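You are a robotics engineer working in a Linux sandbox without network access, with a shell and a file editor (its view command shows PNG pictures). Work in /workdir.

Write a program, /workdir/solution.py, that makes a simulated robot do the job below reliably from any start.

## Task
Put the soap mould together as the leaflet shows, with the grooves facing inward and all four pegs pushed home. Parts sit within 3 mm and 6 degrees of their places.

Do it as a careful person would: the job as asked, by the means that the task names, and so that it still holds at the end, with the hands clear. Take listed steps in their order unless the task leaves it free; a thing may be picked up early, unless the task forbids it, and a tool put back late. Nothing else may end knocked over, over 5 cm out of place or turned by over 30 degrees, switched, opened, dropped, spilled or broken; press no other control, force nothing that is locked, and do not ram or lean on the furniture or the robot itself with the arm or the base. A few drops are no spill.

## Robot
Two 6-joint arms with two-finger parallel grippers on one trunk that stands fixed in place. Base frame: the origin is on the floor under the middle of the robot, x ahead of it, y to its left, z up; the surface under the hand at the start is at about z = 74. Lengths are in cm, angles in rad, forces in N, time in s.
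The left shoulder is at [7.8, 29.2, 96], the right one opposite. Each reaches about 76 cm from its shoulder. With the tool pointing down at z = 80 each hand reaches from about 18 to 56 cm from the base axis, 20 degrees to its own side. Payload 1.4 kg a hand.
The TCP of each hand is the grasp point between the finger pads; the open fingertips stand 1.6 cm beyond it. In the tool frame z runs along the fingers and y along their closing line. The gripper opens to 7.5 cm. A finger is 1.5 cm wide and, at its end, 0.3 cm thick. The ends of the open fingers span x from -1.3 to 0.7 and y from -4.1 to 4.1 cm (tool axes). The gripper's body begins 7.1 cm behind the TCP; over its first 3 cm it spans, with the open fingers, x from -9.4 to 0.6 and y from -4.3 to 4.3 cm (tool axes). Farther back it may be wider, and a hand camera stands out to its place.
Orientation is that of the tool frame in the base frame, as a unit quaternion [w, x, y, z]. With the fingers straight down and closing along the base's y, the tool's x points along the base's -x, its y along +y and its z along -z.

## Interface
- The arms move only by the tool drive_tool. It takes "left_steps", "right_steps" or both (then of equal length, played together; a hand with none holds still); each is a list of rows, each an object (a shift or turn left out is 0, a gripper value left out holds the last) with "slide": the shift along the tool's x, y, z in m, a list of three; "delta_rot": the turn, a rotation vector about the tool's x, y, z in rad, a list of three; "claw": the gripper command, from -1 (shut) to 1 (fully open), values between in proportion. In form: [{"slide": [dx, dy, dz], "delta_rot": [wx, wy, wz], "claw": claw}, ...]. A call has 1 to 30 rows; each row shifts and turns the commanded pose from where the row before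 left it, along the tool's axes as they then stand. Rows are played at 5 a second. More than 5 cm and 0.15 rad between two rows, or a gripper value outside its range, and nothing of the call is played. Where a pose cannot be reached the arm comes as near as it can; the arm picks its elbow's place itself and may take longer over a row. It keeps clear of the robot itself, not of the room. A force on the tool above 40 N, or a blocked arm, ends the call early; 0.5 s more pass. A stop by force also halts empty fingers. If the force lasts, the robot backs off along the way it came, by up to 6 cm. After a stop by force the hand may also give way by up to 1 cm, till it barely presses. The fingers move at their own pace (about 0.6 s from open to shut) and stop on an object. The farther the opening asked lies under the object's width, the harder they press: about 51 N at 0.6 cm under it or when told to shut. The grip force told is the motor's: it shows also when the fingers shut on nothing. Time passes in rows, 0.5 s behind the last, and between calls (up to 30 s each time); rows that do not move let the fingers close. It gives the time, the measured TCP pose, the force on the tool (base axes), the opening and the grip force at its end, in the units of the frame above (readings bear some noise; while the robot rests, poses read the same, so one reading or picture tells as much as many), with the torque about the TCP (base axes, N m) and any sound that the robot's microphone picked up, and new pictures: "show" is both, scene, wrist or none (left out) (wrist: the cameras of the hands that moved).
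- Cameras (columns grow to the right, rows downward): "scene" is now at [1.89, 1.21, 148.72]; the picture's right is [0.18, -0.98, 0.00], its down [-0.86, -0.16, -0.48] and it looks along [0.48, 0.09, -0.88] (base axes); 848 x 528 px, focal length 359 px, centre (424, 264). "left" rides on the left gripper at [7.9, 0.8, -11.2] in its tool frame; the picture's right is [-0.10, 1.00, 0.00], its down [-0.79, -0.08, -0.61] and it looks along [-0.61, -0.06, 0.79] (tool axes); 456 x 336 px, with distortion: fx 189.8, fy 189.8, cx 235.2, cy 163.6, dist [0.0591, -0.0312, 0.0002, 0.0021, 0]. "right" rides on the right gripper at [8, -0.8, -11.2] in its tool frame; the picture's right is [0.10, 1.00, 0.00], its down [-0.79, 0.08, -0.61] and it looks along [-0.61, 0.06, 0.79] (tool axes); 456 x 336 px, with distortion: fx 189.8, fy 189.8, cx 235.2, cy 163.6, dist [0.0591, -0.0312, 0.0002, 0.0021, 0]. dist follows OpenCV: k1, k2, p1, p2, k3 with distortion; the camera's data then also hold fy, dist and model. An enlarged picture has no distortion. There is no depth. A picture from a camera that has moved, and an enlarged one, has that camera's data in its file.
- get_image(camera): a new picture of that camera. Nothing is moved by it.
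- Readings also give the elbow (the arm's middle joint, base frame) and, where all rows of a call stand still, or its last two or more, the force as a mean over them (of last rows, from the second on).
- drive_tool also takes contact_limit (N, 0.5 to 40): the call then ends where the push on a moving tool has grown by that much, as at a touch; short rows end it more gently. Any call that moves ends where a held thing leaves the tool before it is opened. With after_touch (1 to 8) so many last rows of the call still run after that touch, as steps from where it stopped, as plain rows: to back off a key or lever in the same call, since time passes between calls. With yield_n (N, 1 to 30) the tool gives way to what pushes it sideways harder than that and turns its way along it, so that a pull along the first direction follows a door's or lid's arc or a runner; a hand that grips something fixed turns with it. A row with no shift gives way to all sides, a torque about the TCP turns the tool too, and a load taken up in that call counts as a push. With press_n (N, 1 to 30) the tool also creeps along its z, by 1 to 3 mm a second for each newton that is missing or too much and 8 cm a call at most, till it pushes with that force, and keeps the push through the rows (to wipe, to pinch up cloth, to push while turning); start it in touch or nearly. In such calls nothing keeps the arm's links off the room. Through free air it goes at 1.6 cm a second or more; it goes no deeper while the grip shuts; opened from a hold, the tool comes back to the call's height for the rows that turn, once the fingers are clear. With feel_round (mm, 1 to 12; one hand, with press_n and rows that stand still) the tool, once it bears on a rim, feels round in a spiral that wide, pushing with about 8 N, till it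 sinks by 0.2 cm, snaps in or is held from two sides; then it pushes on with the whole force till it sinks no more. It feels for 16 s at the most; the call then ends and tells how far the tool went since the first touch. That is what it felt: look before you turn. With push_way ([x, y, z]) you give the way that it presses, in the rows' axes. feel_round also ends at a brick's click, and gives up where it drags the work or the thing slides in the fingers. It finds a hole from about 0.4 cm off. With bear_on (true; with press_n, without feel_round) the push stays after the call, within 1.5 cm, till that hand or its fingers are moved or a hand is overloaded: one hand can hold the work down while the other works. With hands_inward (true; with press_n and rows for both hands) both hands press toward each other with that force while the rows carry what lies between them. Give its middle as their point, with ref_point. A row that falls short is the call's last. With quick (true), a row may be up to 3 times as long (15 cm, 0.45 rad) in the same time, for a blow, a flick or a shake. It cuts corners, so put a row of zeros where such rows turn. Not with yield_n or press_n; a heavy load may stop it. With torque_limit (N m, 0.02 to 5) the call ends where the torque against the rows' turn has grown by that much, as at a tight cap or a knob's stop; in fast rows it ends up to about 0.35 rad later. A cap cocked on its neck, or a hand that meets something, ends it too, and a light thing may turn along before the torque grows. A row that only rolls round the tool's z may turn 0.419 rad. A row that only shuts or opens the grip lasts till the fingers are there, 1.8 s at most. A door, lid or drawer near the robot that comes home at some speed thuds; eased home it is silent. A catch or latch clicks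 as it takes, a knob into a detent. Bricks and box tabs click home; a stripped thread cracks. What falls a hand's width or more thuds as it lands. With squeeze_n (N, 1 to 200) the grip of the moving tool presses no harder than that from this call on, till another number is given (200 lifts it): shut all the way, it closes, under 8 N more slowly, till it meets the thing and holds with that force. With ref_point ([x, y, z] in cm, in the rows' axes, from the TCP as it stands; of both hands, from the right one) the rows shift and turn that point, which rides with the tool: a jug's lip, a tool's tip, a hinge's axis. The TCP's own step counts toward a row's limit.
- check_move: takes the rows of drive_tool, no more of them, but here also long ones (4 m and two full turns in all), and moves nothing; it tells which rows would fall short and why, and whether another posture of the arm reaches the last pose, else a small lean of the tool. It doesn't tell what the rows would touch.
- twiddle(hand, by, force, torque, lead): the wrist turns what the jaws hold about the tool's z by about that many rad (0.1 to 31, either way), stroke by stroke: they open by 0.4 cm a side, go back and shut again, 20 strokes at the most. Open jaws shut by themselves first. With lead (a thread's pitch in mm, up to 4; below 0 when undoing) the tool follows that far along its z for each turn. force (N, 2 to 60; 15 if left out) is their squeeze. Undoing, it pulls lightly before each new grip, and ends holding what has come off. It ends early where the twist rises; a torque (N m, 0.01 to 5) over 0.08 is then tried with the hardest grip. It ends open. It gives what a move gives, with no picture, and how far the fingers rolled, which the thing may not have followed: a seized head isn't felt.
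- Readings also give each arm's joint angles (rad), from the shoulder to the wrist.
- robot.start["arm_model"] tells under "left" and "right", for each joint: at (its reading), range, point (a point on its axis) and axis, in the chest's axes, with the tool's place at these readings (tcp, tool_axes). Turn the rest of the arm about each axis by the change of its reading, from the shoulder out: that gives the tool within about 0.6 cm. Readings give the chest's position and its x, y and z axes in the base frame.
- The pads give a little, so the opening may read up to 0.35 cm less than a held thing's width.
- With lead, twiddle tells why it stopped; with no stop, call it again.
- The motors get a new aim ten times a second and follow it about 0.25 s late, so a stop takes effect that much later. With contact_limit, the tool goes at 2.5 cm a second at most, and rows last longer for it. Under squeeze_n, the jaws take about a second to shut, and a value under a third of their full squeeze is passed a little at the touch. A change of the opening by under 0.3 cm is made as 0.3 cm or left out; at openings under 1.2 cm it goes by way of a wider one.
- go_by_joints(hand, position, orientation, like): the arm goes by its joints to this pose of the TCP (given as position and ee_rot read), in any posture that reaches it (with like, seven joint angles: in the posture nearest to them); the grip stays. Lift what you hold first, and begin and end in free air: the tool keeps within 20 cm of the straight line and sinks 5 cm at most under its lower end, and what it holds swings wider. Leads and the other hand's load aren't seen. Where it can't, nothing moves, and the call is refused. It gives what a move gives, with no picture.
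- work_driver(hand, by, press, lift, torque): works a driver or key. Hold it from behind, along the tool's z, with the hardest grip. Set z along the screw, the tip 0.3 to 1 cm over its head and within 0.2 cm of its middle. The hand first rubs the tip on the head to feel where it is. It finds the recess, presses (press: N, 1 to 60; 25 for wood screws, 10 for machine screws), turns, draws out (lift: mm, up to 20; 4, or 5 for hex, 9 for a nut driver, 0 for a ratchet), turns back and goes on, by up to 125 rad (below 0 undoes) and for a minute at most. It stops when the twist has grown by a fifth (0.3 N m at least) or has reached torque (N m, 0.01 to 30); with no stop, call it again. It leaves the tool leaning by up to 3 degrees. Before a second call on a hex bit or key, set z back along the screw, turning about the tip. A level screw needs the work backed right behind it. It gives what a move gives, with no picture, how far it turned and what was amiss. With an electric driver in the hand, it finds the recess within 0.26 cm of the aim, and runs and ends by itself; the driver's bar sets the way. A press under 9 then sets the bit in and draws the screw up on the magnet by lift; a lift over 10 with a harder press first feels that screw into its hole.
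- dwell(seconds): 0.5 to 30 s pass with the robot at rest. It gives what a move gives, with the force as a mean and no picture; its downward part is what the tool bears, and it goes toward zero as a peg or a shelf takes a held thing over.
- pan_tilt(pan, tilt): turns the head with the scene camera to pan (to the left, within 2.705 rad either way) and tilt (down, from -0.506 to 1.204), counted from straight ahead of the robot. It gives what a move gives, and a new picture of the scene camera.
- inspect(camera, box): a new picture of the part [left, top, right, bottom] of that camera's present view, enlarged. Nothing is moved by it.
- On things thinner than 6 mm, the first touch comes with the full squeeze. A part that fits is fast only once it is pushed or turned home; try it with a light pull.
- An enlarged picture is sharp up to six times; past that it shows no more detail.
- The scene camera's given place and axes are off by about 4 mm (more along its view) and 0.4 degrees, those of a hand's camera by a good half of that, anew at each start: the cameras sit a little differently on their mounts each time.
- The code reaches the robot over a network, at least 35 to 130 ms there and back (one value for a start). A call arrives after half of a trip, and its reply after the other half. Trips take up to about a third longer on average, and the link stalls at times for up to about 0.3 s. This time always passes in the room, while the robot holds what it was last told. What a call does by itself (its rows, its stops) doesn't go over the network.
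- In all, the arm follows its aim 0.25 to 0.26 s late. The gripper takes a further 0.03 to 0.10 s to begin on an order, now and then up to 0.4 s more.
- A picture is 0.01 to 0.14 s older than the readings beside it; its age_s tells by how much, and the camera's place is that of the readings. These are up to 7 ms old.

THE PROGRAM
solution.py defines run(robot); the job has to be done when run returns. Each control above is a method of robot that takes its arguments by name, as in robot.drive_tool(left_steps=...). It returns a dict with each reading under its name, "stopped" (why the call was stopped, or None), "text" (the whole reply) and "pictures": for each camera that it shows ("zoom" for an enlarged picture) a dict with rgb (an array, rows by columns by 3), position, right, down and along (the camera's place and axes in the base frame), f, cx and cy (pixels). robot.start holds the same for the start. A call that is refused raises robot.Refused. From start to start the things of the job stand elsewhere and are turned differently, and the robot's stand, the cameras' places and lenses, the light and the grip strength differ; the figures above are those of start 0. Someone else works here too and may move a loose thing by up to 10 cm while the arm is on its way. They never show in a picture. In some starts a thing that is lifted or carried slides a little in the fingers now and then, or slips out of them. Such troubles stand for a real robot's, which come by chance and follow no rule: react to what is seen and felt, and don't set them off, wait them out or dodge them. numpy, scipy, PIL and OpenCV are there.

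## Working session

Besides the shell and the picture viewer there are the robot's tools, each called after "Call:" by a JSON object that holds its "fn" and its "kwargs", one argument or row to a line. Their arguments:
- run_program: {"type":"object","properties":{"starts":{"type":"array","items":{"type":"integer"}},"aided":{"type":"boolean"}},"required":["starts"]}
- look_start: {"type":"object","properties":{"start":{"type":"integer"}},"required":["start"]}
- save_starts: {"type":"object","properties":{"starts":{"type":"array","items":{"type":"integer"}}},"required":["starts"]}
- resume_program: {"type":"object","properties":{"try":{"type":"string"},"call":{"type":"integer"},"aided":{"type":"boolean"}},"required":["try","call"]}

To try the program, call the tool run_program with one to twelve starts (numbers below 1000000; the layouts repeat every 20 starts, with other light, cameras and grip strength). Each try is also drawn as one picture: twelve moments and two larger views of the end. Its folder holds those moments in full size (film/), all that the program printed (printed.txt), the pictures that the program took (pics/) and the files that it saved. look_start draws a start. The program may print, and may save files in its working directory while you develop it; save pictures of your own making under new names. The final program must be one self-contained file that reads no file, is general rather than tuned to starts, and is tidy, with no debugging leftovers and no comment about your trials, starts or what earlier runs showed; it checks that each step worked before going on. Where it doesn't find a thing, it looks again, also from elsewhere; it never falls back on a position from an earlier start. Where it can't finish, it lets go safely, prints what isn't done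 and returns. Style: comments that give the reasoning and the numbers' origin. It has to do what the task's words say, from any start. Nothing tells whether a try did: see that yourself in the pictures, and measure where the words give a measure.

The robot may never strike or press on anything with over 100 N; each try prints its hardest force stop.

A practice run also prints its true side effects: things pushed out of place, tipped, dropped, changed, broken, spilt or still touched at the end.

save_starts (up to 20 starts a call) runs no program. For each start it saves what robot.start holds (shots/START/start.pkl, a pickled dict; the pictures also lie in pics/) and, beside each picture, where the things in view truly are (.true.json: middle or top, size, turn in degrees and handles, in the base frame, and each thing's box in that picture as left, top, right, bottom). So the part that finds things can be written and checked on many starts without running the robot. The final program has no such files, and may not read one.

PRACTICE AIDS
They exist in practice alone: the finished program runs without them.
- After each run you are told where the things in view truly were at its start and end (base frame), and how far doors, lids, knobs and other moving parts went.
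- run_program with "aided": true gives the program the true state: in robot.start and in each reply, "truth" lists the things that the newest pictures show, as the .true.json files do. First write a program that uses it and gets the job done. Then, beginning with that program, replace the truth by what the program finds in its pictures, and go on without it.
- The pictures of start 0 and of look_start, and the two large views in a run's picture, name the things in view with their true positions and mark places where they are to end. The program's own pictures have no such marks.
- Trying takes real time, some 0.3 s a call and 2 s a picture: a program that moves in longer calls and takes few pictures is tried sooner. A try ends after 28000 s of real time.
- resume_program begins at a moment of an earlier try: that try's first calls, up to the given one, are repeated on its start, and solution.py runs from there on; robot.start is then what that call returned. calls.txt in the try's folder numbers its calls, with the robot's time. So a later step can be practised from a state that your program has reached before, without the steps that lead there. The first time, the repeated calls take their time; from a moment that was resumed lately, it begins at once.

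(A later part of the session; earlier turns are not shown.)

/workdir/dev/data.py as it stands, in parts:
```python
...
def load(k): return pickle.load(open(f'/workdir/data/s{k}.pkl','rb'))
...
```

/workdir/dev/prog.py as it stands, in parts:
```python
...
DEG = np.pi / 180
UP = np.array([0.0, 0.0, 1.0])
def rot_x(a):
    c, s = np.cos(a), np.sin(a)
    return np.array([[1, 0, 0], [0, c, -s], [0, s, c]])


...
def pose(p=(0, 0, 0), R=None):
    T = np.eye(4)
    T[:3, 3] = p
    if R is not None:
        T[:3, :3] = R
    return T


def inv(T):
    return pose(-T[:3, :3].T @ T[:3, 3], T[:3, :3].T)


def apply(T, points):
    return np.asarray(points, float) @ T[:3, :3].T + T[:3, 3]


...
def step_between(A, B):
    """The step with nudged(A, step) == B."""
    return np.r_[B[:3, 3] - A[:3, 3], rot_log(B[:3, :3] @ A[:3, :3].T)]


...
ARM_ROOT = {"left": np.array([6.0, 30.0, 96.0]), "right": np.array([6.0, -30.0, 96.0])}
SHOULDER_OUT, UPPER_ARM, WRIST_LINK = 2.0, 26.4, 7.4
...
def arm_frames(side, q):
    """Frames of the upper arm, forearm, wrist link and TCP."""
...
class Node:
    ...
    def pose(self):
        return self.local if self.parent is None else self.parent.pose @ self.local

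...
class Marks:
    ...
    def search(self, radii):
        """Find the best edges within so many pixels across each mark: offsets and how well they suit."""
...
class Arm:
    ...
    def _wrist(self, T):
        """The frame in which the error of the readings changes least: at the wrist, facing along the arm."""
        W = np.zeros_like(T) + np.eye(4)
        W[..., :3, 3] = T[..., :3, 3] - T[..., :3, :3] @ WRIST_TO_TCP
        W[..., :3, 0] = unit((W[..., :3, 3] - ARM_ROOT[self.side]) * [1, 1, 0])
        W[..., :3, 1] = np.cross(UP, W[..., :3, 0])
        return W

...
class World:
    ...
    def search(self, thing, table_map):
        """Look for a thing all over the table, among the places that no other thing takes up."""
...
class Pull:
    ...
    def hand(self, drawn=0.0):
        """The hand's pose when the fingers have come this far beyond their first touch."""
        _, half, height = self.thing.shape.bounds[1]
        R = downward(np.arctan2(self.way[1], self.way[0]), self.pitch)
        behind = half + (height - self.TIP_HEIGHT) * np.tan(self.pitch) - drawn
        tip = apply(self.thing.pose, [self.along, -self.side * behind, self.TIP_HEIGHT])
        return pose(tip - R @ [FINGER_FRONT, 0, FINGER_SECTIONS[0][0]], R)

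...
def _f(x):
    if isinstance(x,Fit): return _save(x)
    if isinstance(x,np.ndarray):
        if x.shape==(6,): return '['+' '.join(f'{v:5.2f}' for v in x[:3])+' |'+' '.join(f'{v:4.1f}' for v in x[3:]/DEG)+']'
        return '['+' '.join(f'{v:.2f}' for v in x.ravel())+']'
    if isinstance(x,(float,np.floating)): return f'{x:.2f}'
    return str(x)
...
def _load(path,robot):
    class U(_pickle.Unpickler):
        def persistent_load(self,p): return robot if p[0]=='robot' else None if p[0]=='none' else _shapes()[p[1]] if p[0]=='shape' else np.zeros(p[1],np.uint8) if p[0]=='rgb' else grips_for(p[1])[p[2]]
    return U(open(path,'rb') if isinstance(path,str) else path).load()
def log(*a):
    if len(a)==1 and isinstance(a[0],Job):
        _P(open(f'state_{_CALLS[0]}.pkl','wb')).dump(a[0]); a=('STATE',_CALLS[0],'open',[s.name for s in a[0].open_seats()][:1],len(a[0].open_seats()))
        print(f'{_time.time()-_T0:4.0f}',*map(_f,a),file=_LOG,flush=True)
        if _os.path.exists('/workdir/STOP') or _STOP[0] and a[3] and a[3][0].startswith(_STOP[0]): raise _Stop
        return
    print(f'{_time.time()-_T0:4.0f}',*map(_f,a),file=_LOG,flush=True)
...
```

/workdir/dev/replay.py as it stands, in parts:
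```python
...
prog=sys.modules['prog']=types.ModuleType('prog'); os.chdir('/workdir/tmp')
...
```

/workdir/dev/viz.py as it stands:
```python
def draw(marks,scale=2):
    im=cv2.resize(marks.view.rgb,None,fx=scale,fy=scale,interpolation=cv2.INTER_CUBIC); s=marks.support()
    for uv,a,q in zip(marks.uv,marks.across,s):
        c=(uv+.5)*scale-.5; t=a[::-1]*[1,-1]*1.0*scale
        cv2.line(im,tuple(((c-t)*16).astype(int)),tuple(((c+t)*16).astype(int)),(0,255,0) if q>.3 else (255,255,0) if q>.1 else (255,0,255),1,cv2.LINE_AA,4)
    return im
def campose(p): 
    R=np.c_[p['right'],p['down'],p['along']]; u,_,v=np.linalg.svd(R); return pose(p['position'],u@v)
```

```bash
cd /workdir && cat src/i_hands.py; cat dev/build.py
```

```text
# ---------------------------------------------------------------------------
# Handling: travelling, taking a part, and bringing it into a seat by sight.
# ---------------------------------------------------------------------------

class Handling:
    SAFE_Z = TABLE_Z + 11.2     # the pegs of the finished mould end 9.2 cm above the table
    PARKED = np.array([1.35, 0.1, 1.7, 1.3, 0, 0])      # swung outward, out of the head camera's view
    TRIES = 14                  # at getting a part past a rim that it catches on

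    def __init__(self, world):
        self.world, self.parked, self.wary = world, set(), True

    # -- travelling ---------------------------------------------------------

    @staticmethod
    def outline(arm):
        """Corners of the hand and its load, in the hand's frame."""
        nodes = [arm.hand] + arm.fingers + [arm.load] * (arm.load is not None)
        return np.vstack([apply(inv(arm.hand.pose) @ node.pose, node.shape.vertices) for node in nodes])

    @staticmethod
    def raised(arm, T, rise):
        """The reading for T lifted straight up by so much, or as far as the arm reaches."""
        rises = np.linspace(max(rise, 0), 0, 25)
        poses = arm.reading_for(shifted(np.tile(T, (len(rises), 1, 1)), np.outer(rises, UP)))
        margin = joint_margin(joints_for(arm.side, poses), least_bend=0.12)
        if margin.max() < -0.02:
            raise Trouble(f"a pose is out of the {arm.side} arm's reach")
        return poses[(margin >= min(0.02, margin.max())).argmax()]

    def travel(self, arm, goal, opening=None):
        """Go up and swing over everything on the table, to stop above the goal."""
        for other in self.world.arms:
            if other is not arm:
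                self.park(other)
        self.parked.discard(arm)
        self._swing(arm, goal, opening)

    def park(self, arm):
        if arm not in self.parked:
            self._swing(arm, arm.truly(tool_pose(arm.side, self.PARKED * [arm.sign, 1, 1, 1, 1, 1])), None)
            self.parked.add(arm)

    def _swing(self, arm, goal, opening):
        outline, world = self.outline(arm), self.world
        ends = [self.raised(arm, T, self.SAFE_Z - apply(T, outline)[:, 2].min()) for T in (arm.hand.pose, goal)]
        first, last = (joints_for(arm.side, T) for T in ends)

        def between(share, lift, fold):
            # Turning the shoulder lifts the hand even at full stretch; bending the elbow draws it in.
            q = first + (last - first) * share + np.array([0, -lift, 0, 0, 0, 0]) \
                + fold * np.sin(np.pi * share) * np.array([0, -0.55, 1, -0.45, 0, 0])
            return np.clip(q, JOINT_LOW + 0.01, JOINT_HIGH - 0.01)

        def clear(lift, fold):
            points = np.array([apply(arm.truly(tool_pose(arm.side, between(share, lift, fold))), outline)
                               for share in np.linspace(0, 1, 13)])
            low = points[2:-2][points[2:-2, :, 2] < TABLE_Z + 30]
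            return points[..., 2].min() > self.SAFE_Z - 0.4, world.charted(world.from_other, low).min(initial=9) > 0

        for fold in (0, 0.35, 0.7):
            lift = next((lift for lift in np.arange(0, 0.4, 0.025) if clear(lift, fold)[0]), 0.4)
            if clear(lift, fold)[1]:
                break
        poses = arm.straight(arm.aim, ends[0], 2.5)
        if lift:
            poses += arm.swung(first, between(0, lift, fold))
        poses += arm.spaced(lambda share: tool_pose(arm.side, between(share, lift, fold)))
        if lift:
            poses += arm.swung(between(1, lift, fold), last)
        self.check(arm, arm.play(poses, opening))
        self.check_free(arm)

    @staticmethod
    def check(arm, stopped):
        if arm.lost_load:
            raise Trouble(f"the {arm.load.name} is no longer in the {arm.side} hand")
        if stopped:
            raise Trouble(f"the {arm.side} arm stopped: {stopped}")

    @staticmethod
    def check_free(arm):
        """A free hand comes to rest within about 4 mm of its command."""
        distance, angle = apart(arm.aim, arm.reading)
        if distance > 1.0 or angle > 3 * DEG:
            raise Trouble(f"something holds the {arm.side} hand back")

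    def go(self, arm, *goals, row_cm=1.5):
        """A straight move through free air."""
        short = apart(arm.hand.pose, goals[-1])[0] < 1
        self.check(arm, arm.move(*goals, row_cm=row_cm))
        self.check_free(arm)
        if short:
            arm.learn_sag()

    # -- looking ------------------------------------------------------------

    def look(self, arm, middle, doubts, close_ups=(), head_f=1300, starts=10):
        """Measure the hand, and the frames in doubts, with the hand's camera and the head's."""
        world = self.world
        views = [world.hand_view(arm)]
        views += [world.hand_view(arm, point, 2.2) for point in close_ups
                  if views[0].shows(views[0].pixels(point)[0], -15)]
        views.append(world.head_view(middle, head_f))
        near = [thing for thing in world.things() if thing.shape.gap(apply(inv(thing.pose), [middle]))[0] < 18]
        far, fits = arm.unseen > 15, []
        for width, starts in ((1, 40 if far else starts), (1.6, 120), (2.5, 120)):
            # A right match has a support of 0.2 to 0.6 in the hand's view, a match with the wrong edges about 0.1.
            fits.append(Fit(views, near or [world.base], world.bodies(), {arm.hand: arm.doubt() * width, **doubts},
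                            starts, rounds=4, load=arm.load))
            fits[-1].undo()
            if fits[-1].support(view=0)[0] > (0.3 if far else 0.17):
                break
            log("weak", *fits[-1].support(view=0))
        fit = max(fits, key=lambda fit: fit.support(view=0)[0] - 0.02 * fits.index(fit))
        # Someone may have moved a thing. Right after a survey only those that are measured are held to this.
        for thing in world.loose():
            support, count = fit.support(*world.group(thing))
            if count > 40 and support < (0.2 if thing in doubts else 0.12 * self.wary):
                log("missing", thing.name, support, count, fit)
                raise Trouble(f"the {thing.name} is not where it was")
        support, count = fit.support(view=0)
        if count > 40 and support < 0.15:
            log("lost", support, count, fit)
            raise Trouble(f"the {arm.side} hand's camera does not show what it should")
        fit.redo()
        arm.seen()
        return fit

    def look_at(self, arm, thing, share=0.4):
        """Measure the hand against a thing that is not held; share is 1 if that has not been seen for a while."""
        root = thing.chain()[-1]
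        doubts = {root: share * flat_doubt(0.3, 1.2), **self.world.play_in(root, share)}
        doubts.setdefault(thing, doubt_of([0.1, 0.06, 0.06], [1.5, 0.5, 0.4]))
        return self.look(arm, apply(thing.pose, thing.shape.bounds.mean(0)), doubts)

    def look_at_load(self, arm, seat, slid=0.1, swung=0.8):
        """Measure the load against the seat. Since the last look it may have slid (cm) and swung (degrees) between
        the pads; held by a round piece, it swings more easily."""
        part = arm.load
        doubts = {arm.grasp: doubt_of([slid, 0.04, slid], [0.5, swung * (2.5 if part.kind == "peg" else 1), 0.4])}
        if arm.grip.rough:
            doubts = {arm.grasp: doubt_of(slid, 1.5 * swung)}
        if seat.parent is not None:
            doubts.update({seat.parent: flat_doubt(0.12, 0.4), **self.world.play_in(seat.parent, 3 * slid)})
        for holder in seat.holders:
            holder.part.pose = holder.nominal
            doubts[holder.part] = doubt_of([0.07, 0.07, 0.001], [0.3, 0.01, 0.2])
        reach = 0.9 * part.shape.bounds[1, 0]
        ends = [apply(part.pose, [s * reach, 0, 1]) for s in (BOTH if reach > 1 else [0])]
        fit = self.look(arm, apply(part.pose, [0, 0, 1]), doubts, ends, head_f=60000 / (2 * reach + 14),
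                        starts=40 if swung > 1 else 10)
        arm.grip.pose = inv(part.pose) @ arm.hand.pose
        if slid < 0.8 and fit.support(part)[0] < 0.2 * part.plainness:
            self.look_at_load(arm, seat, 0.8, 7)

    def get_acquainted(self, arm):
        """First look over the base: how far off the readings are, and where the camera truly sits on the hand."""
        world, root = self.world, ARM_ROOT[arm.side]
        toward = world.base.pose[:3, 3] + [0, arm.sign * 12, 0] - root
        out = unit(toward * [1, 1, 0])
        place = root * [1, 1, 0] + out * min(toward @ out, 42) + UP * TABLE_Z
        for opening in (FULL_OPENING, 4.0, 6.0):
            self.travel(arm, pose(place, downward(np.arctan2(-out[1], -out[0]), 10 * DEG)), opening)
            self.look(arm, place, {})
            seen_at = arm.camera.pose
            view = world.hand_view(arm, arm.hand.pose[:3, 3], 2.2)
            arm.camera.local = arm.mount
            fit = Fit([view], arm.fingers, world.bodies(), {arm.camera: doubt_of(0.25, 0.15)}, starts=40, rounds=4)
            log("mount", own_step(arm.mount, arm.camera.local), *fit.support(), fit)
            arm.hand.pose = seen_at @ inv(arm.camera.local)
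            arm.seen()
            if fit.support()[0] > 0.33:
                break
        arm.acquainted = True

    def look_round(self):
        """Look for lost things with the hands' cameras, which see behind what hides them from the head."""
        world = self.world
        for arm, heading in itertools.product(world.arms, (-45, -10, 25)):
            if arm.load is None and arm.acquainted and not all(thing.found for thing in world.loose()):
                out = rot_z(arm.sign * heading * DEG)[:, 0]
                place = ARM_ROOT[arm.side] * [1, 1, 0] + out * 44 + UP * (TABLE_Z + 22)
                self.travel(arm, pose(place, downward(np.arctan2(-out[1], -out[0]), 35 * DEG)), FULL_OPENING)
                view = self.look(arm, place * [1, 1, 0] + UP * TABLE_Z, {}).views[0]
                world.search_all(TableMap([view]))

    # -- taking -------------------------------------------------------------

    def come_down(self, arm, thing, goal, opening):
        """Bring the empty hand over a thing and then down to the pose goal(), which follows that thing."""
        self.travel(arm, backed_off(goal()), opening)
        self.look_at(arm, thing, 1.0)
        for _ in range(3):
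            self.go(arm, backed_off(goal()), row_cm=2.5)
            self.look_at(arm, thing)
            distance, angle = apart(backed_off(goal()), arm.hand.pose)
            if distance < 0.6 and angle < 2 * DEG:
                break
        for _ in range(3):
            self.go(arm, goal(), row_cm=1.0)
            self.look_at(arm, thing)
            distance, angle = apart(goal(), arm.hand.pose)
            if distance < 0.25 and angle < 1 * DEG:
                break

    def seize(self, hop):
        arm, part, grip = hop.arm, hop.part, hop.grip

        def on(frame):
            return frame.pose @ pose(R=rot_z(hop.start)) @ grip.pose

        def goal():
            # A part that leans in its stand is set upright by the closing fingers.
            upright = on(part.seat if part.parent in self.world.stands else part)
            return upright @ pose(own_step(upright, on(part))[:3] * [1, 0, 1])

        self.come_down(arm, part, goal, grip.opening)
        off = own_step(on(part), arm.hand.pose)
        arm.set_opening(0)
        if abs(arm.gap - grip.width + 0.1) > 0.35:
            gap = arm.gap
            arm.set_opening(grip.opening)
            raise Trouble(f"the fingers closed to {gap:.1f} cm on the {part.name}")
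        if part.seat is not None:
            part.seat.release()
        # The pads centre the part and turn it parallel to themselves.
        arm.load, arm.grip = part, copy.copy(grip)
        arm.grip.pose = grip.pose @ pose(off[:3] * [1, 0, 1], rot_y(off[4]))
        arm.grasp.local = pose(grip.pad)
        part.ride_on(arm.grasp)
        part.pose = arm.hand.pose @ inv(arm.grip.pose)

    def take(self, hop):
        seat = hop.part.seat
        self.seize(hop)
        way, depth = (UP, 0.0) if seat is None else (seat.pose[:3, :3] @ seat.way, seat.depth)
        self.go(hop.arm, shifted(hop.arm.hand.pose, way * (depth + 0.8)), row_cm=0.8)

    def pull(self, pull):
        """Draw a thing nearer and find out where it has got to."""
        arm, thing, distance = pull.arm, pull.thing, pull.distance
        self.come_down(arm, thing, lambda: pull.hand(-pull.BEHIND), FULL_OPENING)
        touch, command, drawn = pull.hand(), pull.hand(-pull.BEHIND), -pull.BEHIND
        while drawn < distance - 0.4:
            # The wrist gives way, which lifts the fingertips; each step makes up for that.
            off = step_between(touch, arm.hand.pose)[:3]
            command = shifted(command, pull.way * min(distance - drawn, 1.2) - UP * 0.7 * off[2])
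            self.check(arm, arm.move(command, row_cm=0.6))
            drawn = step_between(touch, arm.hand.pose)[:3] @ pull.way
            log("pulled", drawn, off[2], arm.force)
            if apart(command, arm.hand.pose)[0] > 6:
                break
        free = pull.hand(drawn - pull.BEHIND)
        thing.pose = pull.outcome(max(drawn, 0))
        self.go(arm, shifted(free, UP * 0.3), backed_off(free))
        self.world.refind(thing, 1.0, 5)

    # -- placing ------------------------------------------------------------

    @staticmethod
    def hand_at(hop, out, aside=(0, 0, 0)):
        """The hand's pose with its load that far short of home."""
        seat, place = hop.seat, pose(hop.seat.way * out + aside)
        if seat.sideways and out < 0:
            # A push from the side bends the wrist, 28 cm up. Bending it the other way keeps the board upright.
            place = pose(UP * 28 + aside, rot_x(-out / 28)) @ pose(UP * -28)
        return seat.pose @ place @ pose(R=rot_z(hop.turn)) @ hop.arm.grip.pose

    def put(self, hop):
        arm, seat = hop.arm, hop.seat
        # Side boards and pegs come down a little outside of what they have to pass.
        passing = seat.sideways or seat.kind == "peg" and bool(seat.holders)
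        wide, entry = np.array([0, -0.7 * passing, 0]), seat.depth + 0.3
        self.travel(arm, self.hand_at(hop, entry, wide + UP))
        self.look_at_load(arm, seat, 0.3, 3)
        low = self.hand_at(hop, entry, wide + UP * (0.4 if passing else 0.7))
        self.go(arm, arm.truly(self.raised(arm, low, arm.hand.pose[2, 3] - low[2, 3] - 1.5)), low, row_cm=2.0)
        self.look_at_load(arm, seat)
        try:
            if seat.depth:
                self.go(arm, self.hand_at(hop, entry, UP * 0.15 * seat.sideways), row_cm=0.5)
                self.look_at_load(arm, seat)
            self.work_in(hop)
        except Trouble:
            if not arm.lost_load:
                arm.move(self.hand_at(hop, entry + 0.5))
            raise
        self.let_go(arm, seat)

    def press_home(self, hop):
        """Take hold of a part that stands proud of its seat and push it in."""
        self.seize(hop)
        try:
            self.look_at_load(hop.arm, hop.seat)
            self.work_in(hop)
        finally:
            self.let_go(hop.arm, hop.seat)

    def work_in(self, hop):
        """Move the load home in stages. The fits are about as close as the arm's scatter, so a part may catch on a
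        rim; it is then drawn back and tried again a little to one side."""
        arm, part, seat = hop.arm, hop.part, hop.seat
        # The arm yields 1 cm to 25 N from below but to 2.5 N from the side; `give` makes a firm, harmless push.
        # Stages of 1.56 times that also meet the second rim of a short divider, half way down, with that push.
        give = 1.5 if seat.sideways else 0.55
        stages = [*np.arange(seat.depth - give, 0, -1.56 * give), -0.6 * give]
        hover = UP * 0.05 * seat.sideways       # a side board slides more easily just off the base
        across = np.array([[1, 0, 0], np.cross(seat.way, [1, 0, 0]) * (0.5 if seat.sideways else 1)])
        stage, failures = sum(out > max(seat.short_by(part), 0) for out in stages), collections.Counter()
        again = False
        while stage < len(stages):
            out, tries, at_rim = stages[stage], failures[stage], stage == 0 and seat.depth > 0
            if tries > self.TRIES:
                raise Trouble(f"the {part.name} does not go into its seat")
            # The tries spread out like the seeds of a sunflower. Inside the seat it takes more to shift the part,
            # and one that sticks there is pushed up to twice as hard.
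            radius = (0.045 if at_rim else 0.13) * np.sqrt(max(tries - 1, 0))
            aside = hover + radius * np.array([np.cos(2.4 * tries), np.sin(2.4 * tries)]) @ across
            harder = 0 if at_rim else give * min(tries / 3, 1)
            if again:
                back = min(np.inf if at_rim else seat.short_by(part) + 0.6 * give, seat.depth + 0.3)
                self.check(arm, arm.move(self.hand_at(hop, back, aside), row_cm=give))
                if at_rim:
                    arm.learn_sag()
            self.check(arm, arm.move(self.hand_at(hop, out - harder, aside), row_cm=0.6 * give))
            # Caught at one end, a part swings between the pads under some 5 N, and the hand hardly lags.
            allowed = 0.17 if out < 0 else out + 0.6 * give
            if out < 0 or stage < 2 or seat.short_by(part) > allowed - 0.1:
                self.look_at_load(arm, seat, 0.15, 3)
            log("stage", out, "try", tries, "short", seat.short_by(part), own_step(self.hand_at(hop, out), arm.hand.pose), arm.force)
            again = seat.short_by(part) > allowed
            if again and seat.short_by(part) > stages[0] + 0.5 * give:
                stage = 0
            failures[stage] += again
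            stage += not again

    def let_go(self, arm, seat):
        part, grip = arm.load, arm.grip
        # The push is taken off first, or the hand would spring on when the fingers open.
        self.check(arm, arm.move(shifted(arm.hand.pose, seat.pose[:3, :3] @ seat.way * -0.05)))
        arm.set_opening(grip.opening)
        arm.load = None
        part.ride_on(None)
        if seat.parent is None:
            part.pose = pose([*part.pose[:2, 3], seat.pose[2, 3]], rot_z(yaw_of(part.pose)))
        else:
            part.pose = seat.pose
            seat.take(part)
        self.go(arm, backed_off(arm.hand.pose), row_cm=1.0)
        self.look_at(arm, part, 0.4 if seat.parent is self.world.base else 1.0)
        log("let go", part.name, own_step(seat.pose, part.pose))
import glob,re,sys
def source(final):
    s='\n\n'.join(open(f).read().rstrip('\n')+'\n' for f in sorted(glob.glob('/workdir/src/[a-z]_*.py')))
    if final: s=''.join(l for l in s.splitlines(True) if not l.lstrip().startswith('log('))
    return s
if __name__=='__main__':
    a=sys.argv[1:]+[None,None]
    if a[0]=='final': open('/workdir/solution.py','w').write(source(True))
    else:
        # usage: build.py [state file|-] [stop at kind]; the program text is embedded so that later edits do not affect queued tries
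        text=source(False)+'\n'+open('/workdir/dev/viz.py').read().split('def campose')[0]+open('/workdir/dev/hooks.py').read()
        open('/workdir/dev/prog.py','w').write(text)
        open('/workdir/solution.py','w').write("import sys,types\nprog=sys.modules['prog']=types.ModuleType('prog')\nexec(compile(%r,'/workdir/dev/prog.py','exec'),prog.__dict__)\ndef run(robot): prog.dev_run(robot,%r,%r)\n"%(text,None if a[0]=='-' else a[0],a[1]))
```

```bash
cd /workdir && cat dev/hooks.py dev/replay.py dev/stat1.py dev/lg.sh; ls runs; ls dev
```

```text
# dev only: logging, picture saving and state saving, wrapped round the program's classes
import time as _time, pickle as _pickle, traceback as _tb, os as _os
_T0=_time.time(); _LOG=open('log.txt','w'); _N=[0]; _CALLS=[0]; _STOP=[None]; _PICS=[]
def _f(x):
    if isinstance(x,Fit): return _save(x)
    if isinstance(x,np.ndarray):
        if x.shape==(6,): return '['+' '.join(f'{v:5.2f}' for v in x[:3])+' |'+' '.join(f'{v:4.1f}' for v in x[3:]/DEG)+']'
        return '['+' '.join(f'{v:.2f}' for v in x.ravel())+']'
    if isinstance(x,(float,np.floating)): return f'{x:.2f}'
    return str(x)
class _Stop(BaseException): pass
class _P(_pickle.Pickler):
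    def persistent_id(self,o):
        if isinstance(o,_Robot): return ('robot',)
        if isinstance(o,TableMap): return ('none',)
        if isinstance(o,Shape): return ('shape',next(k for k,v in _shapes().items() if v is o))
        if isinstance(o,np.ndarray) and o.ndim==3 and o.dtype==np.uint8: return ('rgb',o.shape)
def _shapes(): return {**SHAPES,**FINGERS,'palm':PALM,'w':WRIST,'f':FOREARM_LINK,'u':UPPER_LINK}
def _load(path,robot):
    class U(_pickle.Unpickler):
        def persistent_load(self,p): return robot if p[0]=='robot' else None if p[0]=='none' else _shapes()[p[1]] if p[0]=='shape' else np.zeros(p[1],np.uint8) if p[0]=='rgb' else grips_for(p[1])[p[2]]
    return U(open(path,'rb') if isinstance(path,str) else path).load()
def log(*a):
    if len(a)==1 and isinstance(a[0],Job):
        _P(open(f'state_{_CALLS[0]}.pkl','wb')).dump(a[0]); a=('STATE',_CALLS[0],'open',[s.name for s in a[0].open_seats()][:1],len(a[0].open_seats()))
        print(f'{_time.time()-_T0:4.0f}',*map(_f,a),file=_LOG,flush=True)
        if _os.path.exists('/workdir/STOP') or _STOP[0] and a[3] and a[3][0].startswith(_STOP[0]): raise _Stop
        return
    print(f'{_time.time()-_T0:4.0f}',*map(_f,a),file=_LOG,flush=True)
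def _save(fit):
    _N[0]+=1
    ims=[draw(m,1) for m in fit.marks]; H=max(i.shape[0] for i in ims); left=np.zeros((max(H,338*len(ims[:-1])),460,3),np.uint8)
    for j,i in enumerate(ims[:-1]): left[338*j:338*j+i.shape[0],:i.shape[1]]=i[:,:460]
    right=np.zeros((left.shape[0],852,3),np.uint8); right[:ims[-1].shape[0],:ims[-1].shape[1]]=ims[-1]
    cv2.imwrite(f'look{_N[0]:03d}.jpg',np.hstack([left,right])[:,:,::-1],[1,85])
    return f'look {_N[0]}'
_look=Handling.look
def _look2(self,arm,middle,doubts,*a,**k):
    before={n:n.local for n in [arm.hand]+list(doubts)}; un=arm.unseen
    f=open(f'pre{_N[0]+1:03d}.pkl','wb'); _P(f).dump((self,arm,middle,doubts,a,k)); _PICS.clear()
    try: fit=_look(self,arm,middle,doubts,*a,**k)
    finally: _pickle.dump([{**p,'rgb':cv2.imencode('.jpg',p['rgb'],[1,95,cv2.IMWRITE_JPEG_SAMPLING_FACTOR,cv2.IMWRITE_JPEG_SAMPLING_FACTOR_444])[1]} for p in _PICS],f); f.close()
    first=next(iter(doubts),None); low=min([(fit.support(p)[0],p.name) for p in fit.parts if fit.support(p)[1]>40],default=(1,''))
    log('  ',fit,f'{arm.side[0]} un {un:.0f} sup',' '.join(f'{m.support().mean() if len(m.uv) else 0:.2f}' for m in fit.marks),f'low {low[0]:.2f}','hand',own_step(before[arm.hand],arm.hand.local),
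        *([first.name,own_step(before[first],first.local),f'{fit.support(first if first in fit.parts else arm.load)[0]:.2f}' if first in fit.parts or arm.load else ''] if first else []))
    return fit
Handling.look=_look2
_play=Arm.play
def _play2(self,poses,opening=None,**k):
    r0=self.reading; s=_play(self,poses,opening,**k)
    log(f'   move {self.side[0]} {len(poses)}',*([f'open {opening:.1f}'] if opening is not None else []),f'gap {self.gap:.2f}','by',step_between(r0,poses[-1])[:3],'lag',step_between(poses[-1],self.reading),'F',self.force.round(0).astype(int).tolist(),s or '')
    return s
Arm.play=_play2
class _Robot:
    def __init__(s,r): s._r=r; s.start=r.start; s.Refused=r.Refused
    def __getattr__(s,n):
        def call(**k):
            _CALLS[0]+=1; r=getattr(s._r,n)(**k)
            if n=='inspect': _PICS.append(dict(r['pictures']['zoom']))
            for key in r:
                if any(w in key for w in ('sound','heard','microphone')): log('   SOUND',key,r[key])
            return r
        return call
def dev_run(robot,resume,stop=None):
    R=_Robot(robot); _STOP[0]=stop
    try:
        if resume:
            job=_load('/workdir/'+resume,R); _CALLS[0]=int(resume.split('_')[-1][:-4])
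            for arm in job.world.arms:
                if not hasattr(arm,'grasp'): arm.grasp=Node("grasp", np.eye(4), parent=arm.hand)
        else: job=Job(R)
        job.run()
    except _Stop: print('stopped on purpose')
    except Exception: log(_tb.format_exc()); raise
    log('END',_CALLS[0])
# replay.py RUN N... : redo looks offline with the present source
import sys,types,pickle,io,glob,os,time
sys.path.insert(0,'/workdir/dev'); import build
prog=sys.modules['prog']=types.ModuleType('prog'); os.chdir('/workdir/tmp')
exec(compile(build.source(False)+'\n'+open('/workdir/dev/viz.py').read().split('def campose')[0]+open('/workdir/dev/hooks.py').read(),'prog','exec'),prog.__dict__)
from prog import *
np.set_printoptions(precision=2,suppress=True,linewidth=170)
class R:
    def inspect(s,**k): return {'pictures':{'zoom':s.pics.pop(0)}}
def state(run,n):
    r=R(); f=open(f'/workdir/runs/{run}/pre{int(n):03d}.pkl','rb'); S=prog._load(f,r)
    r.pics=[{**p,'rgb':cv2.imdecode(p['rgb'],1)} for p in pickle.load(f)]; return S
if __name__=='__main__':
    for n in sys.argv[2:]:
        h,arm,middle,doubts,a,k=state(sys.argv[1],n); t0=time.time()
        first=next(iter(doubts),None)
        if first in h.world.stands: doubts={first:doubts[first],**h.world.play_in(first)}
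        before={d:d.local for d in doubts}
        try:
            fit=h.look(arm,middle,doubts,*a,**k)
            for d in doubts: print(d.name,prog._f(own_step(before[d],d.local)),np.round(fit.support(d if d in fit.parts else arm.load),2))
        except Trouble as e: print(e)
        print(f'{time.time()-t0:.1f}s')
import re,glob,sys,numpy as np
rows=[]
for f in sum([glob.glob(f'/workdir/runs/{r}_start*/log.txt') for r in sys.argv[1:]],[]):
    for l in open(f):
        m=re.search(r'look (\d+) (\w) un (\d+) sup ([\d. ]+) low ([\d.]+) hand \[(.*?)\|(.*?)\]',l)
        if m: rows.append((f.split('/')[-2],int(m[1]),int(m[3]),list(map(float,m[4].split())),np.array((m[6]+' '+m[7].replace('-',' -')).replace('-',' -').split(),float)))
np.set_printoptions(precision=2,suppress=True)
for lo,hi in((0,8),(8,30),(30,70),(70,130),(130,999)):
    a=np.array([r[4] for r in rows if lo<=r[2]<hi]); print(lo,hi,len(a),'rms',np.sqrt((a**2).mean(0)),'max',abs(a).max(0))
s=np.array([r[3][0] for r in rows]); print('hand view support pct',np.percentile(s,[0,1,2,5,20,50]))
print([(r[0][4:],r[1],r[3][0]) for r in rows if r[3][0]<0.33][:60])
#!/bin/bash
# short digest of a log
grep -E "HOP|PRESS|let go|TROUBLE|missing|search|PULL|SOUND|stopped|Error|END|mount" runs/$1/log.txt | cut -c1-${2:-170}
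002_start1
003_start0
004_start0
005_start0
006_start0
007_start0
008_start0
008_start1
008_start2
008_start3
008_start4
008_start5
008_start6
008_start7
008_start8
008_start9
009_start10
009_start11
009_start12
009_start13
009_start14
009_start15
009_start16
009_start17
009_start18
009_start19
010_start0
011_start0
012_start0
013_start0
014_start0
015_start0
016_start0
017_start21
017_start22
017_start23
017_start24
018_start25
018_start26
018_start27
018_start28
018_start29
018_start30
018_start31
018_start32
__pycache__
ba.py
base0.py
bench.py
build.py
cal0.py
cal1.py
cal2.py
chart0.py
chk.py
data.py
det0.py
det1.py
ed.py
fake.py
fing.py
hooks.py
job0.py
kin0.py
lay.py
lg.sh
lib.py
mont.py
one.py
ortho.py
ortho2.py
peg12.py
plan0.py
prog.py
pull0.py
replay.py
shapes_p.py
stat1.py
stat2.py
sysid.py
t1.py
thick.py
two.py
viz.py
```

View /workdir/start0/pics/000_scene.png

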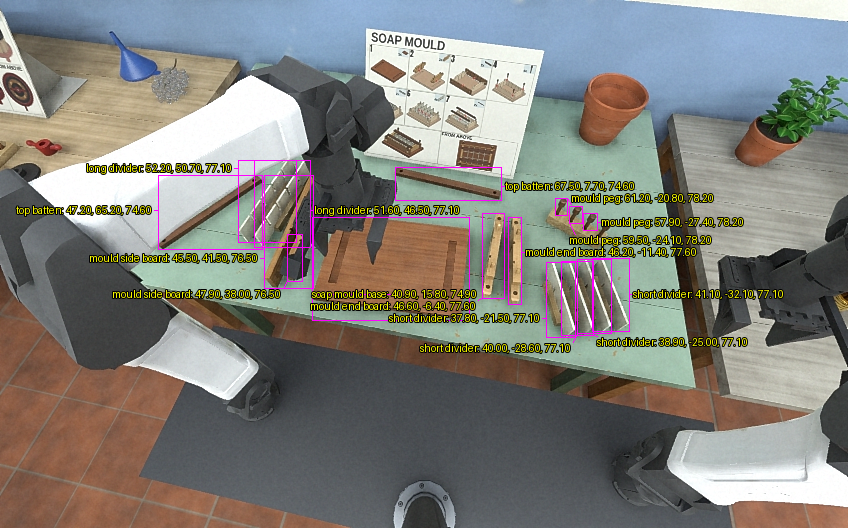

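```bash
cd /workdir && for r in 017_start24 018_start28 018_start32; do echo == $r; grep -nE "HOP|TROUBLE|PULL|SOUND|search" runs/$r/log.txt | cut -c1-150 | awk 'NR>10' | head -24; done; cat runs/018_start32/printed.txt | tail -20
```

```text
== 017_start24
14:  49 TROUBLE the base does not show
16:  65 search base True [34.39 15.85 74.00] 81.23
28:  86 HOP end board 1 right at 0, heading 180, pitch 10 -> a free place at (33, 9) 8.02 2
50: 135 HOP end board 1 left at 0, heading 0, pitch 10 -> end board at (13, 0) 4.00 1
78: 188 HOP end board 2 right at 0, heading 180, pitch 10 -> end board at (-13, 0) 4.88 1
110: 257 HOP side board 1 left at -2, heading 0, pitch 0 -> side board at (0, 8) 4.47 1
137: 308 HOP side board 2 left at 0, heading 0, pitch 10 -> side board at (0, -8) 4.00 1
147: 325 TROUBLE the side board 2 is no longer in the left hand
151: 335 search side board 2 True [39.83 36.37 74.00] 179.54
156: 339 HOP side board 2 left at 0, heading 0, pitch 10 -> side board at (0, -8) 4.00 1
189: 406 HOP peg 1 right at 0, heading 0, pitch 10 -> peg at (-13, 9) 8.00 2
226: 472 HOP peg 1 left at 0, heading 0, pitch 10 -> peg at (13, 9) 4.00 1
264: 557 HOP peg 4 left at 0, heading 0, pitch 50 -> peg at (13, -9) 6.84 1
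297: 618 HOP peg 2 right at 0, heading 0, pitch 15 -> peg at (-13, -9) 4.04 1
331: 686 HOP peg 3 right at 0, heading 0, pitch 10 -> peg at (-13, 9) 4.00 1
380: 775 search peg 4 False [45.62 27.21 75.81] 81.21
383: 778 search peg 4 False [45.62 27.21 75.81] 81.21
386: 782 search peg 4 False [45.62 27.21 75.81] 81.21
390: 792 search peg 4 False [45.62 27.21 75.81] 81.21
393: 796 search peg 4 False [45.62 27.21 75.81] 81.21
== 018_start28
24:  89 PULL base left 20.00 3.50
48: 120 PULL batten 2 left 6 35.00 7.50 6.29
74: 146 HOP end board 1 right at 0, heading 180, pitch 10 -> a free place at (30, 9) 8.00 2
97: 192 HOP end board 1 left at 0, heading 0, pitch 10 -> end board at (13, 0) 4.00 1
125: 247 HOP end board 2 right at 0, heading 180, pitch 10 -> end board at (-13, 0) 4.00 1
138: 267 TROUBLE the end board 2 is no longer in the right hand
142: 279 search end board 2 True [44.91 -15.21 74.00] -0.64
145: 283 HOP end board 2 right at 0, heading 180, pitch 10 -> end board at (-13, 0) 4.00 1
155: 299 TROUBLE the end board 2 is no longer in the right hand
159: 312 search end board 2 True [44.96 -15.14 74.00] -1.05
162: 317 HOP end board 2 right at 0, heading 180, pitch 10 -> end board at (-13, 0) 4.00 1
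193: 375 HOP side board 1 left at 2, heading 0, pitch 35 -> a free place at (42, -12) 9.47 2
219: 428 HOP side board 1 right at 0, heading 0, pitch 15 -> side board at (0, 8) 4.04 1
247: 486 HOP side board 2 left at 0, heading 0, pitch 20 -> side board at (0, -8) 4.44 1
285: 563 HOP peg 1 right at 0, heading 0, pitch 15 -> peg at (-13, 9) 8.04 2
319: 618 HOP peg 1 left at 0, heading 0, pitch 10 -> peg at (13, -9) 4.00 1
384: 774 TROUBLE the left arm stopped: stopped in row 11 (left hand): the force on the tool passed its limit at 41 N (the readings are from after the 
393: 802    SOUND heard thud, thud
428: 857 HOP peg 1 left at 0, heading 0, pitch 20 -> peg at (13, -9) 4.34 1
466: 875 TROUBLE the fingers closed to 0.0 cm on the peg 1
474: 886 HOP peg 1 left at 0, heading 0, pitch 20 -> peg at (13, -9) 4.34 1
512: 903 TROUBLE the fingers closed to 0.0 cm on the peg 1
520: 914 HOP peg 1 left at 0, heading 0, pitch 20 -> peg at (13, -9) 4.32 1
558: 931 TROUBLE the fingers closed to 0.0 cm on the peg 1
== 018_start32
24:  90 PULL base left 25.00 4.00
49: 122 HOP end board 2 right at 4, heading 0, pitch 45 -> end board at (-13, 0) 7.24 1
60: 146 TROUBLE the end board 2 is no longer in the right hand
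64: 160 search end board 2 False [53.70 -11.50 74.00] 5.94
66: 162 HOP end board 1 right at -5, heading 255, pitch 30 -> a free place at (33, 3) 15.25 2
88: 205 HOP end board 1 left at -2, heading 180, pitch 25 -> end board at (13, 0) 4.61 1
120: 270 search end board 2 False [51.60 -10.31 74.00] 179.78
123: 278 search end board 2 False [53.78 -9.10 74.00] 176.30
126: 287 search end board 2 False [49.51 57.39 74.00] -141.71
130: 300 search end board 2 False [74.45 -10.30 74.00] 0.36
133: 309 search end board 2 False [55.04 -15.87 74.00] 16.27
136: 317 search end board 2 False [74.30 -19.16 74.00] 29.54
137: 317 TROUBLE no end board can be brought to its place
140: 329 search end board 2 False [53.71 -11.49 74.00] 5.93
145: 343 search end board 2 False [51.52 -10.17 74.00] -179.73
148: 352 search end board 2 False [53.64 -9.06 74.00] 177.77
151: 361 search end board 2 False [49.46 57.34 74.00] -142.02
155: 374 search end board 2 False [74.92 -16.27 74.00] -6.89
158: 384 search end board 2 False [55.23 -13.66 74.00] -6.81
161: 392 search end board 2 False [74.06 -18.66 74.00] -147.46
162: 392 TROUBLE no end board can be brought to its place
165: 405 search end board 2 False [53.72 -11.49 74.00] 5.98
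170: 421 search end board 2 False [51.29 -9.53 74.00] 2.46
173: 430 search end board 2 False [63.92 -20.51 74.00] 121.65
Trouble: the end board 2 is no longer in the right hand
Trouble: no end board can be brought to its place
Trouble: no end board can be brought to its place
Trouble: no end board can be brought to its place
Trouble: no end board can be brought to its place
Trouble: no end board can be brought to its place
Not done: end board at (-13, 0), side board at (0, -8), side board at (0, 8), peg at (-13, -9), peg at (-13, 9), peg at (13, -9), peg at (13, 9), long divider at (0, -3), long divider at (0, 3), short divider at (-7, 0), short divider at (-2, 0), short divider at (2, 0), short divider at (7, 0), batten at (0, -5), batten at (0, 5)
```

```bash
cd /workdir && ls runs/018_start32 | grep -v -E "^look|^pre|^state" ; ls runs/018_start32/film; grep -n -B6 -A3 "no longer" runs/018_start32/log.txt | cut -c1-220 | head -40
```

```text
calls.txt
film
film.png
log.txt
pics
printed.txt
solution.py
00_0s.png
01_33s.png
02_59s.png
03_83s.png
04_106s.png
05_138s.png
06_177s.png
07_217s.png
08_260s.png
09_318s.png
10_404s.png
11_461s.png
54- 138    look 9 r un 6 sup 0.51 0.66 low 0.50 hand [-0.04  0.10 -0.05 |-0.0 -0.1 -0.1] end board 2 [-0.01  0.00  0.00 | 0.0 -0.0 -0.0] 0.50
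55- 139    move r 4 gap 3.16 by [1.41 0.02 -2.82] lag [-0.01 -0.06  0.19 | 0.1 -0.0  0.2] F [-2, -1, 2] 
56- 141    look 10 r un 3 sup 0.43 0.67 low 0.45 hand [ 0.01  0.00  0.03 |-0.0  0.1 -0.1] end board 2 [-0.01  0.00  0.00 | 0.0 -0.0 -0.0] 0.45
57- 142    move r 2 open 0.0 gap 1.74 by [0.01 0.06 -0.19] lag [ 0.06 -0.01  0.14 | 0.1 -0.0  0.2] F [0, -1, 0] 
58- 143    move r 2 gap 1.74 by [0.00 0.00 0.80] lag [-0.23 -0.12 -0.34 |-0.3  1.0 -0.1] F [-1, 1, -2] 
59- 146    move r 21 gap 0.00 by [-15.22 36.37 10.76] lag [15.62 -33.60  0.58 |-1.7  1.3  0.2] F [-2, 0, -1] stopped in row 8 (right hand): the held thing left the tool; the commanded pose is now the measured one
60: 146 TROUBLE the end board 2 is no longer in the right hand
61- 146 STATE 52 open ['end board at (-13, 0)'] 2
62- 147    move r 2 open 2.0 gap 2.00 by [0.00 0.00 0.00] lag [ 0.01 -0.01  0.04 | 0.1 -0.1  0.0] F [0, 1, 0] 
63- 151    move r 27 gap 2.00 by [-40.65 -41.86 6.96] lag [ 0.10 -0.00 -0.12 |-0.1  0.3 -0.1] F [0, 0, 0] 
```

```bash
cd /workdir && cat > dev/err0.py <<'EOF'
# collect (joints, reading, measured hand pose) of every look
import sys,glob,pickle,re
sys.path.insert(0,'/workdir/dev')
from replay import *
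out={}
for d in sorted(glob.glob('/workdir/runs/01[78]_start*')):
    run=d.split('/')[-1]; rows=[]; last={}
    sup={}
    for l in open(d+'/log.txt'):
        m=re.search(r'look (\d+) (\w) un (\d+) sup ([\d.]+)',l)
        if m: sup[int(m[1])]=float(m[4])
    for f in sorted(glob.glob(d+'/pre*.pkl')):
        n=int(f.split('pre')[-1][:-4])
        try: h,arm,middle,doubts,a,k=prog._load(open(f,'rb'),None)
        except Exception as e: print(f,e); continue
        for A in h.world.arms:
            if A.side in last and A.acquainted:
                r=last.pop(A.side)
                W=A._wrist(r['reading']); r['true']=W@A.error@inv(W)@r['reading']
                if r['n'] in sup: rows.append(r)
        last[arm.side]=dict(n=n,side=arm.side,q=arm.joints,reading=arm.reading,pred=arm.hand.pose,unseen=arm.unseen,load=arm.load.kind if arm.load else None,force=arm.force,sup=sup.get(n),aim=arm.aim)
    out[run]=rows; print(run,len(rows))
pickle.dump(out,open('/workdir/tmp/err.pkl','wb'))
EOF
time python dev/err0.py
```

```text
017_start21 152
017_start22 190
017_start23 180
017_start24 104
018_start25 143
018_start26 287
018_start27 251
018_start28 128
018_start29 213
018_start30 0
018_start31 210
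018_start32 54
real	0m2.084s
user	0m1.650s
sys	0m0.281s
```

```bash
cd /workdir && cat > dev/err1.py <<'EOF'
import sys,pickle,numpy as np
sys.path.insert(0,'/workdir/dev')
from replay import *
D=pickle.load(open('/workdir/tmp/err.pkl','rb'))
def axes(side,q):
    up,fo,wr,tool=arm_frames(side,q)
    w2=wr@pose([0,0,WRIST_LINK],rot_x(q[4]))
    P=[ARM_ROOT[side],up[:3,3],fo[:3,3],wr[:3,3],w2[:3,3],w2[:3,3]]
    A=[UP,up[:3,1],fo[:3,1],wr[:3,1],wr[:3,0],w2[:3,2]]
    return np.array(P),np.array(A),(up,fo,wr,tool)
def regress(r,terms):
    q=r['q']; P,A,(up,fo,wr,tool)=axes(r['side'],q); p=tool[:3,3]
    J=np.vstack([np.cross(A,p-P).T,A.T])
    cols=[];sp=[]
    def add(c,s): cols.append(c); sp.append(s)
    if 'off' in terms:
        for k in range(6): add(J[:,k],1.5*DEG)
    if 'base' in terms:
        for k in range(3): add(np.eye(6)[k],0.4); add(np.r_[np.cross(np.eye(3)[k],p-ARM_ROOT[r['side']]),np.eye(3)[k]],0.4*DEG)
    if 'tool' in terms:
        for k in range(3): add(np.r_[tool[:3,k],0,0,0],0.2); add(np.r_[0,0,0,tool[:3,k]],0.5*DEG)
    if 'grav' in terms:
        ms=[(apply(up,[0,0,13]),1.0,1),(apply(fo,[0,0,12]),1.0,2),(apply(wr,[0,0,4]),0.4,3),(apply(tool,[-4,0,-11]),0.9,5)]
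        for k in range(1,6):
            tau=sum(m*np.cross(c-P[k],-UP)@A[k] for c,m,j in ms if j>=k)
            add(J[:,k]*tau/[1,60,40,10,10,10][k],1.5*DEG)
    if 'sign' in terms:
        ms=[(apply(up,[0,0,13]),1.0,1),(apply(fo,[0,0,12]),1.0,2),(apply(wr,[0,0,4]),0.4,3),(apply(tool,[-4,0,-11]),0.9,5)]
        for k in range(3,6):
            tau=sum(m*np.cross(c-P[k],-UP)@A[k] for c,m,j in ms if j>=k)
            add(J[:,k]*np.tanh(tau/1.0),0.5*DEG)
    if 'lin' in terms:
        for k in range(6): add(J[:,k]*(q[k]-[0,0.6,1.5,0.9,0,0][k]),1.5*DEG)
    if 'sin' in terms:
        for k in range(6): add(J[:,k]*np.sin(q[k]),1*DEG); add(J[:,k]*np.cos(q[k]),1*DEG)
    if 'sin2' in terms:
        for k in range(6): add(J[:,k]*np.sin(2*q[k]),.5*DEG); add(J[:,k]*np.cos(2*q[k]),.5*DEG)
    return np.array(cols).T,np.array(sp)
if __name__=='__main__':
  for terms in (['off'],['off','base','tool'],['off','base','tool','grav'],['off','base','tool','lin'],['off','base','tool','sin'],['off','base','tool','grav','lin'],['off','base','tool','grav','sin'],['off','base','tool','grav','sin','sin2'],['off','base','tool','grav','sign','lin']):
    res=[]
    for run,rows in D.items():
        for side in('left','right'):
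            R=[r for r in rows if r['side']==side and r['sup']>0.3 and r['unseen']>12]
            if len(R)<8: continue
            X=[regress(r,terms) for r in R]; sp=X[0][1]; y=np.array([step_between(r['reading'],r['true']) for r in R]); w=1/np.r_[[.1]*3,[.25*DEG]*3]
            A=np.vstack([x[0]*w[:,None] for x in X]); b=(y*w).ravel()
            th=np.linalg.solve(A.T@A+np.diag(sp**-2.),A.T@b)
            res+=list((b-A@th).reshape(-1,6)/w)
    res=np.array(res); print(terms,len(res),prog._f(np.sqrt((res**2).mean(0))),prog._f(abs(res).max(0)))
EOF
time python dev/err1.py
```

```text
['off'] 430 [ 0.36  0.36  0.26 | 0.5  0.4  0.2] [ 1.75  1.55  1.23 | 1.9  1.4  2.0]
['off', 'base', 'tool'] 430 [ 0.10  0.11  0.07 | 0.2  0.2  0.2] [ 1.38  1.39  0.48 | 1.4  1.1  1.9]
['off', 'base', 'tool', 'grav'] 430 [ 0.10  0.11  0.06 | 0.2  0.2  0.2] [ 1.27  1.40  0.34 | 1.4  0.7  1.9]
['off', 'base', 'tool', 'lin'] 430 [ 0.10  0.10  0.06 | 0.2  0.2  0.2] [ 1.31  1.39  0.29 | 1.4  0.8  1.8]
['off', 'base', 'tool', 'sin'] 430 [ 0.09  0.10  0.06 | 0.2  0.2  0.2] [ 1.06  1.35  0.27 | 1.4  0.7  1.7]
['off', 'base', 'tool', 'grav', 'lin'] 430 [ 0.09  0.11  0.05 | 0.2  0.2  0.2] [ 1.18  1.44  0.25 | 1.4  0.7  1.8]
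['off', 'base', 'tool', 'grav', 'sin'] 430 [ 0.08  0.10  0.05 | 0.2  0.1  0.2] [ 1.02  1.37  0.22 | 1.4  0.7  1.7]
['off', 'base', 'tool', 'grav', 'sin', 'sin2'] 430 [ 0.08  0.10  0.05 | 0.2  0.1  0.1] [ 0.91  1.37  0.22 | 1.3  0.7  1.6]
['off', 'base', 'tool', 'grav', 'sign', 'lin'] 430 [ 0.09  0.11  0.05 | 0.2  0.1  0.2] [ 1.17  1.43  0.25 | 1.4  0.7  1.8]
real	0m1.668s
user	0m1.841s
sys	0m0.028s
```

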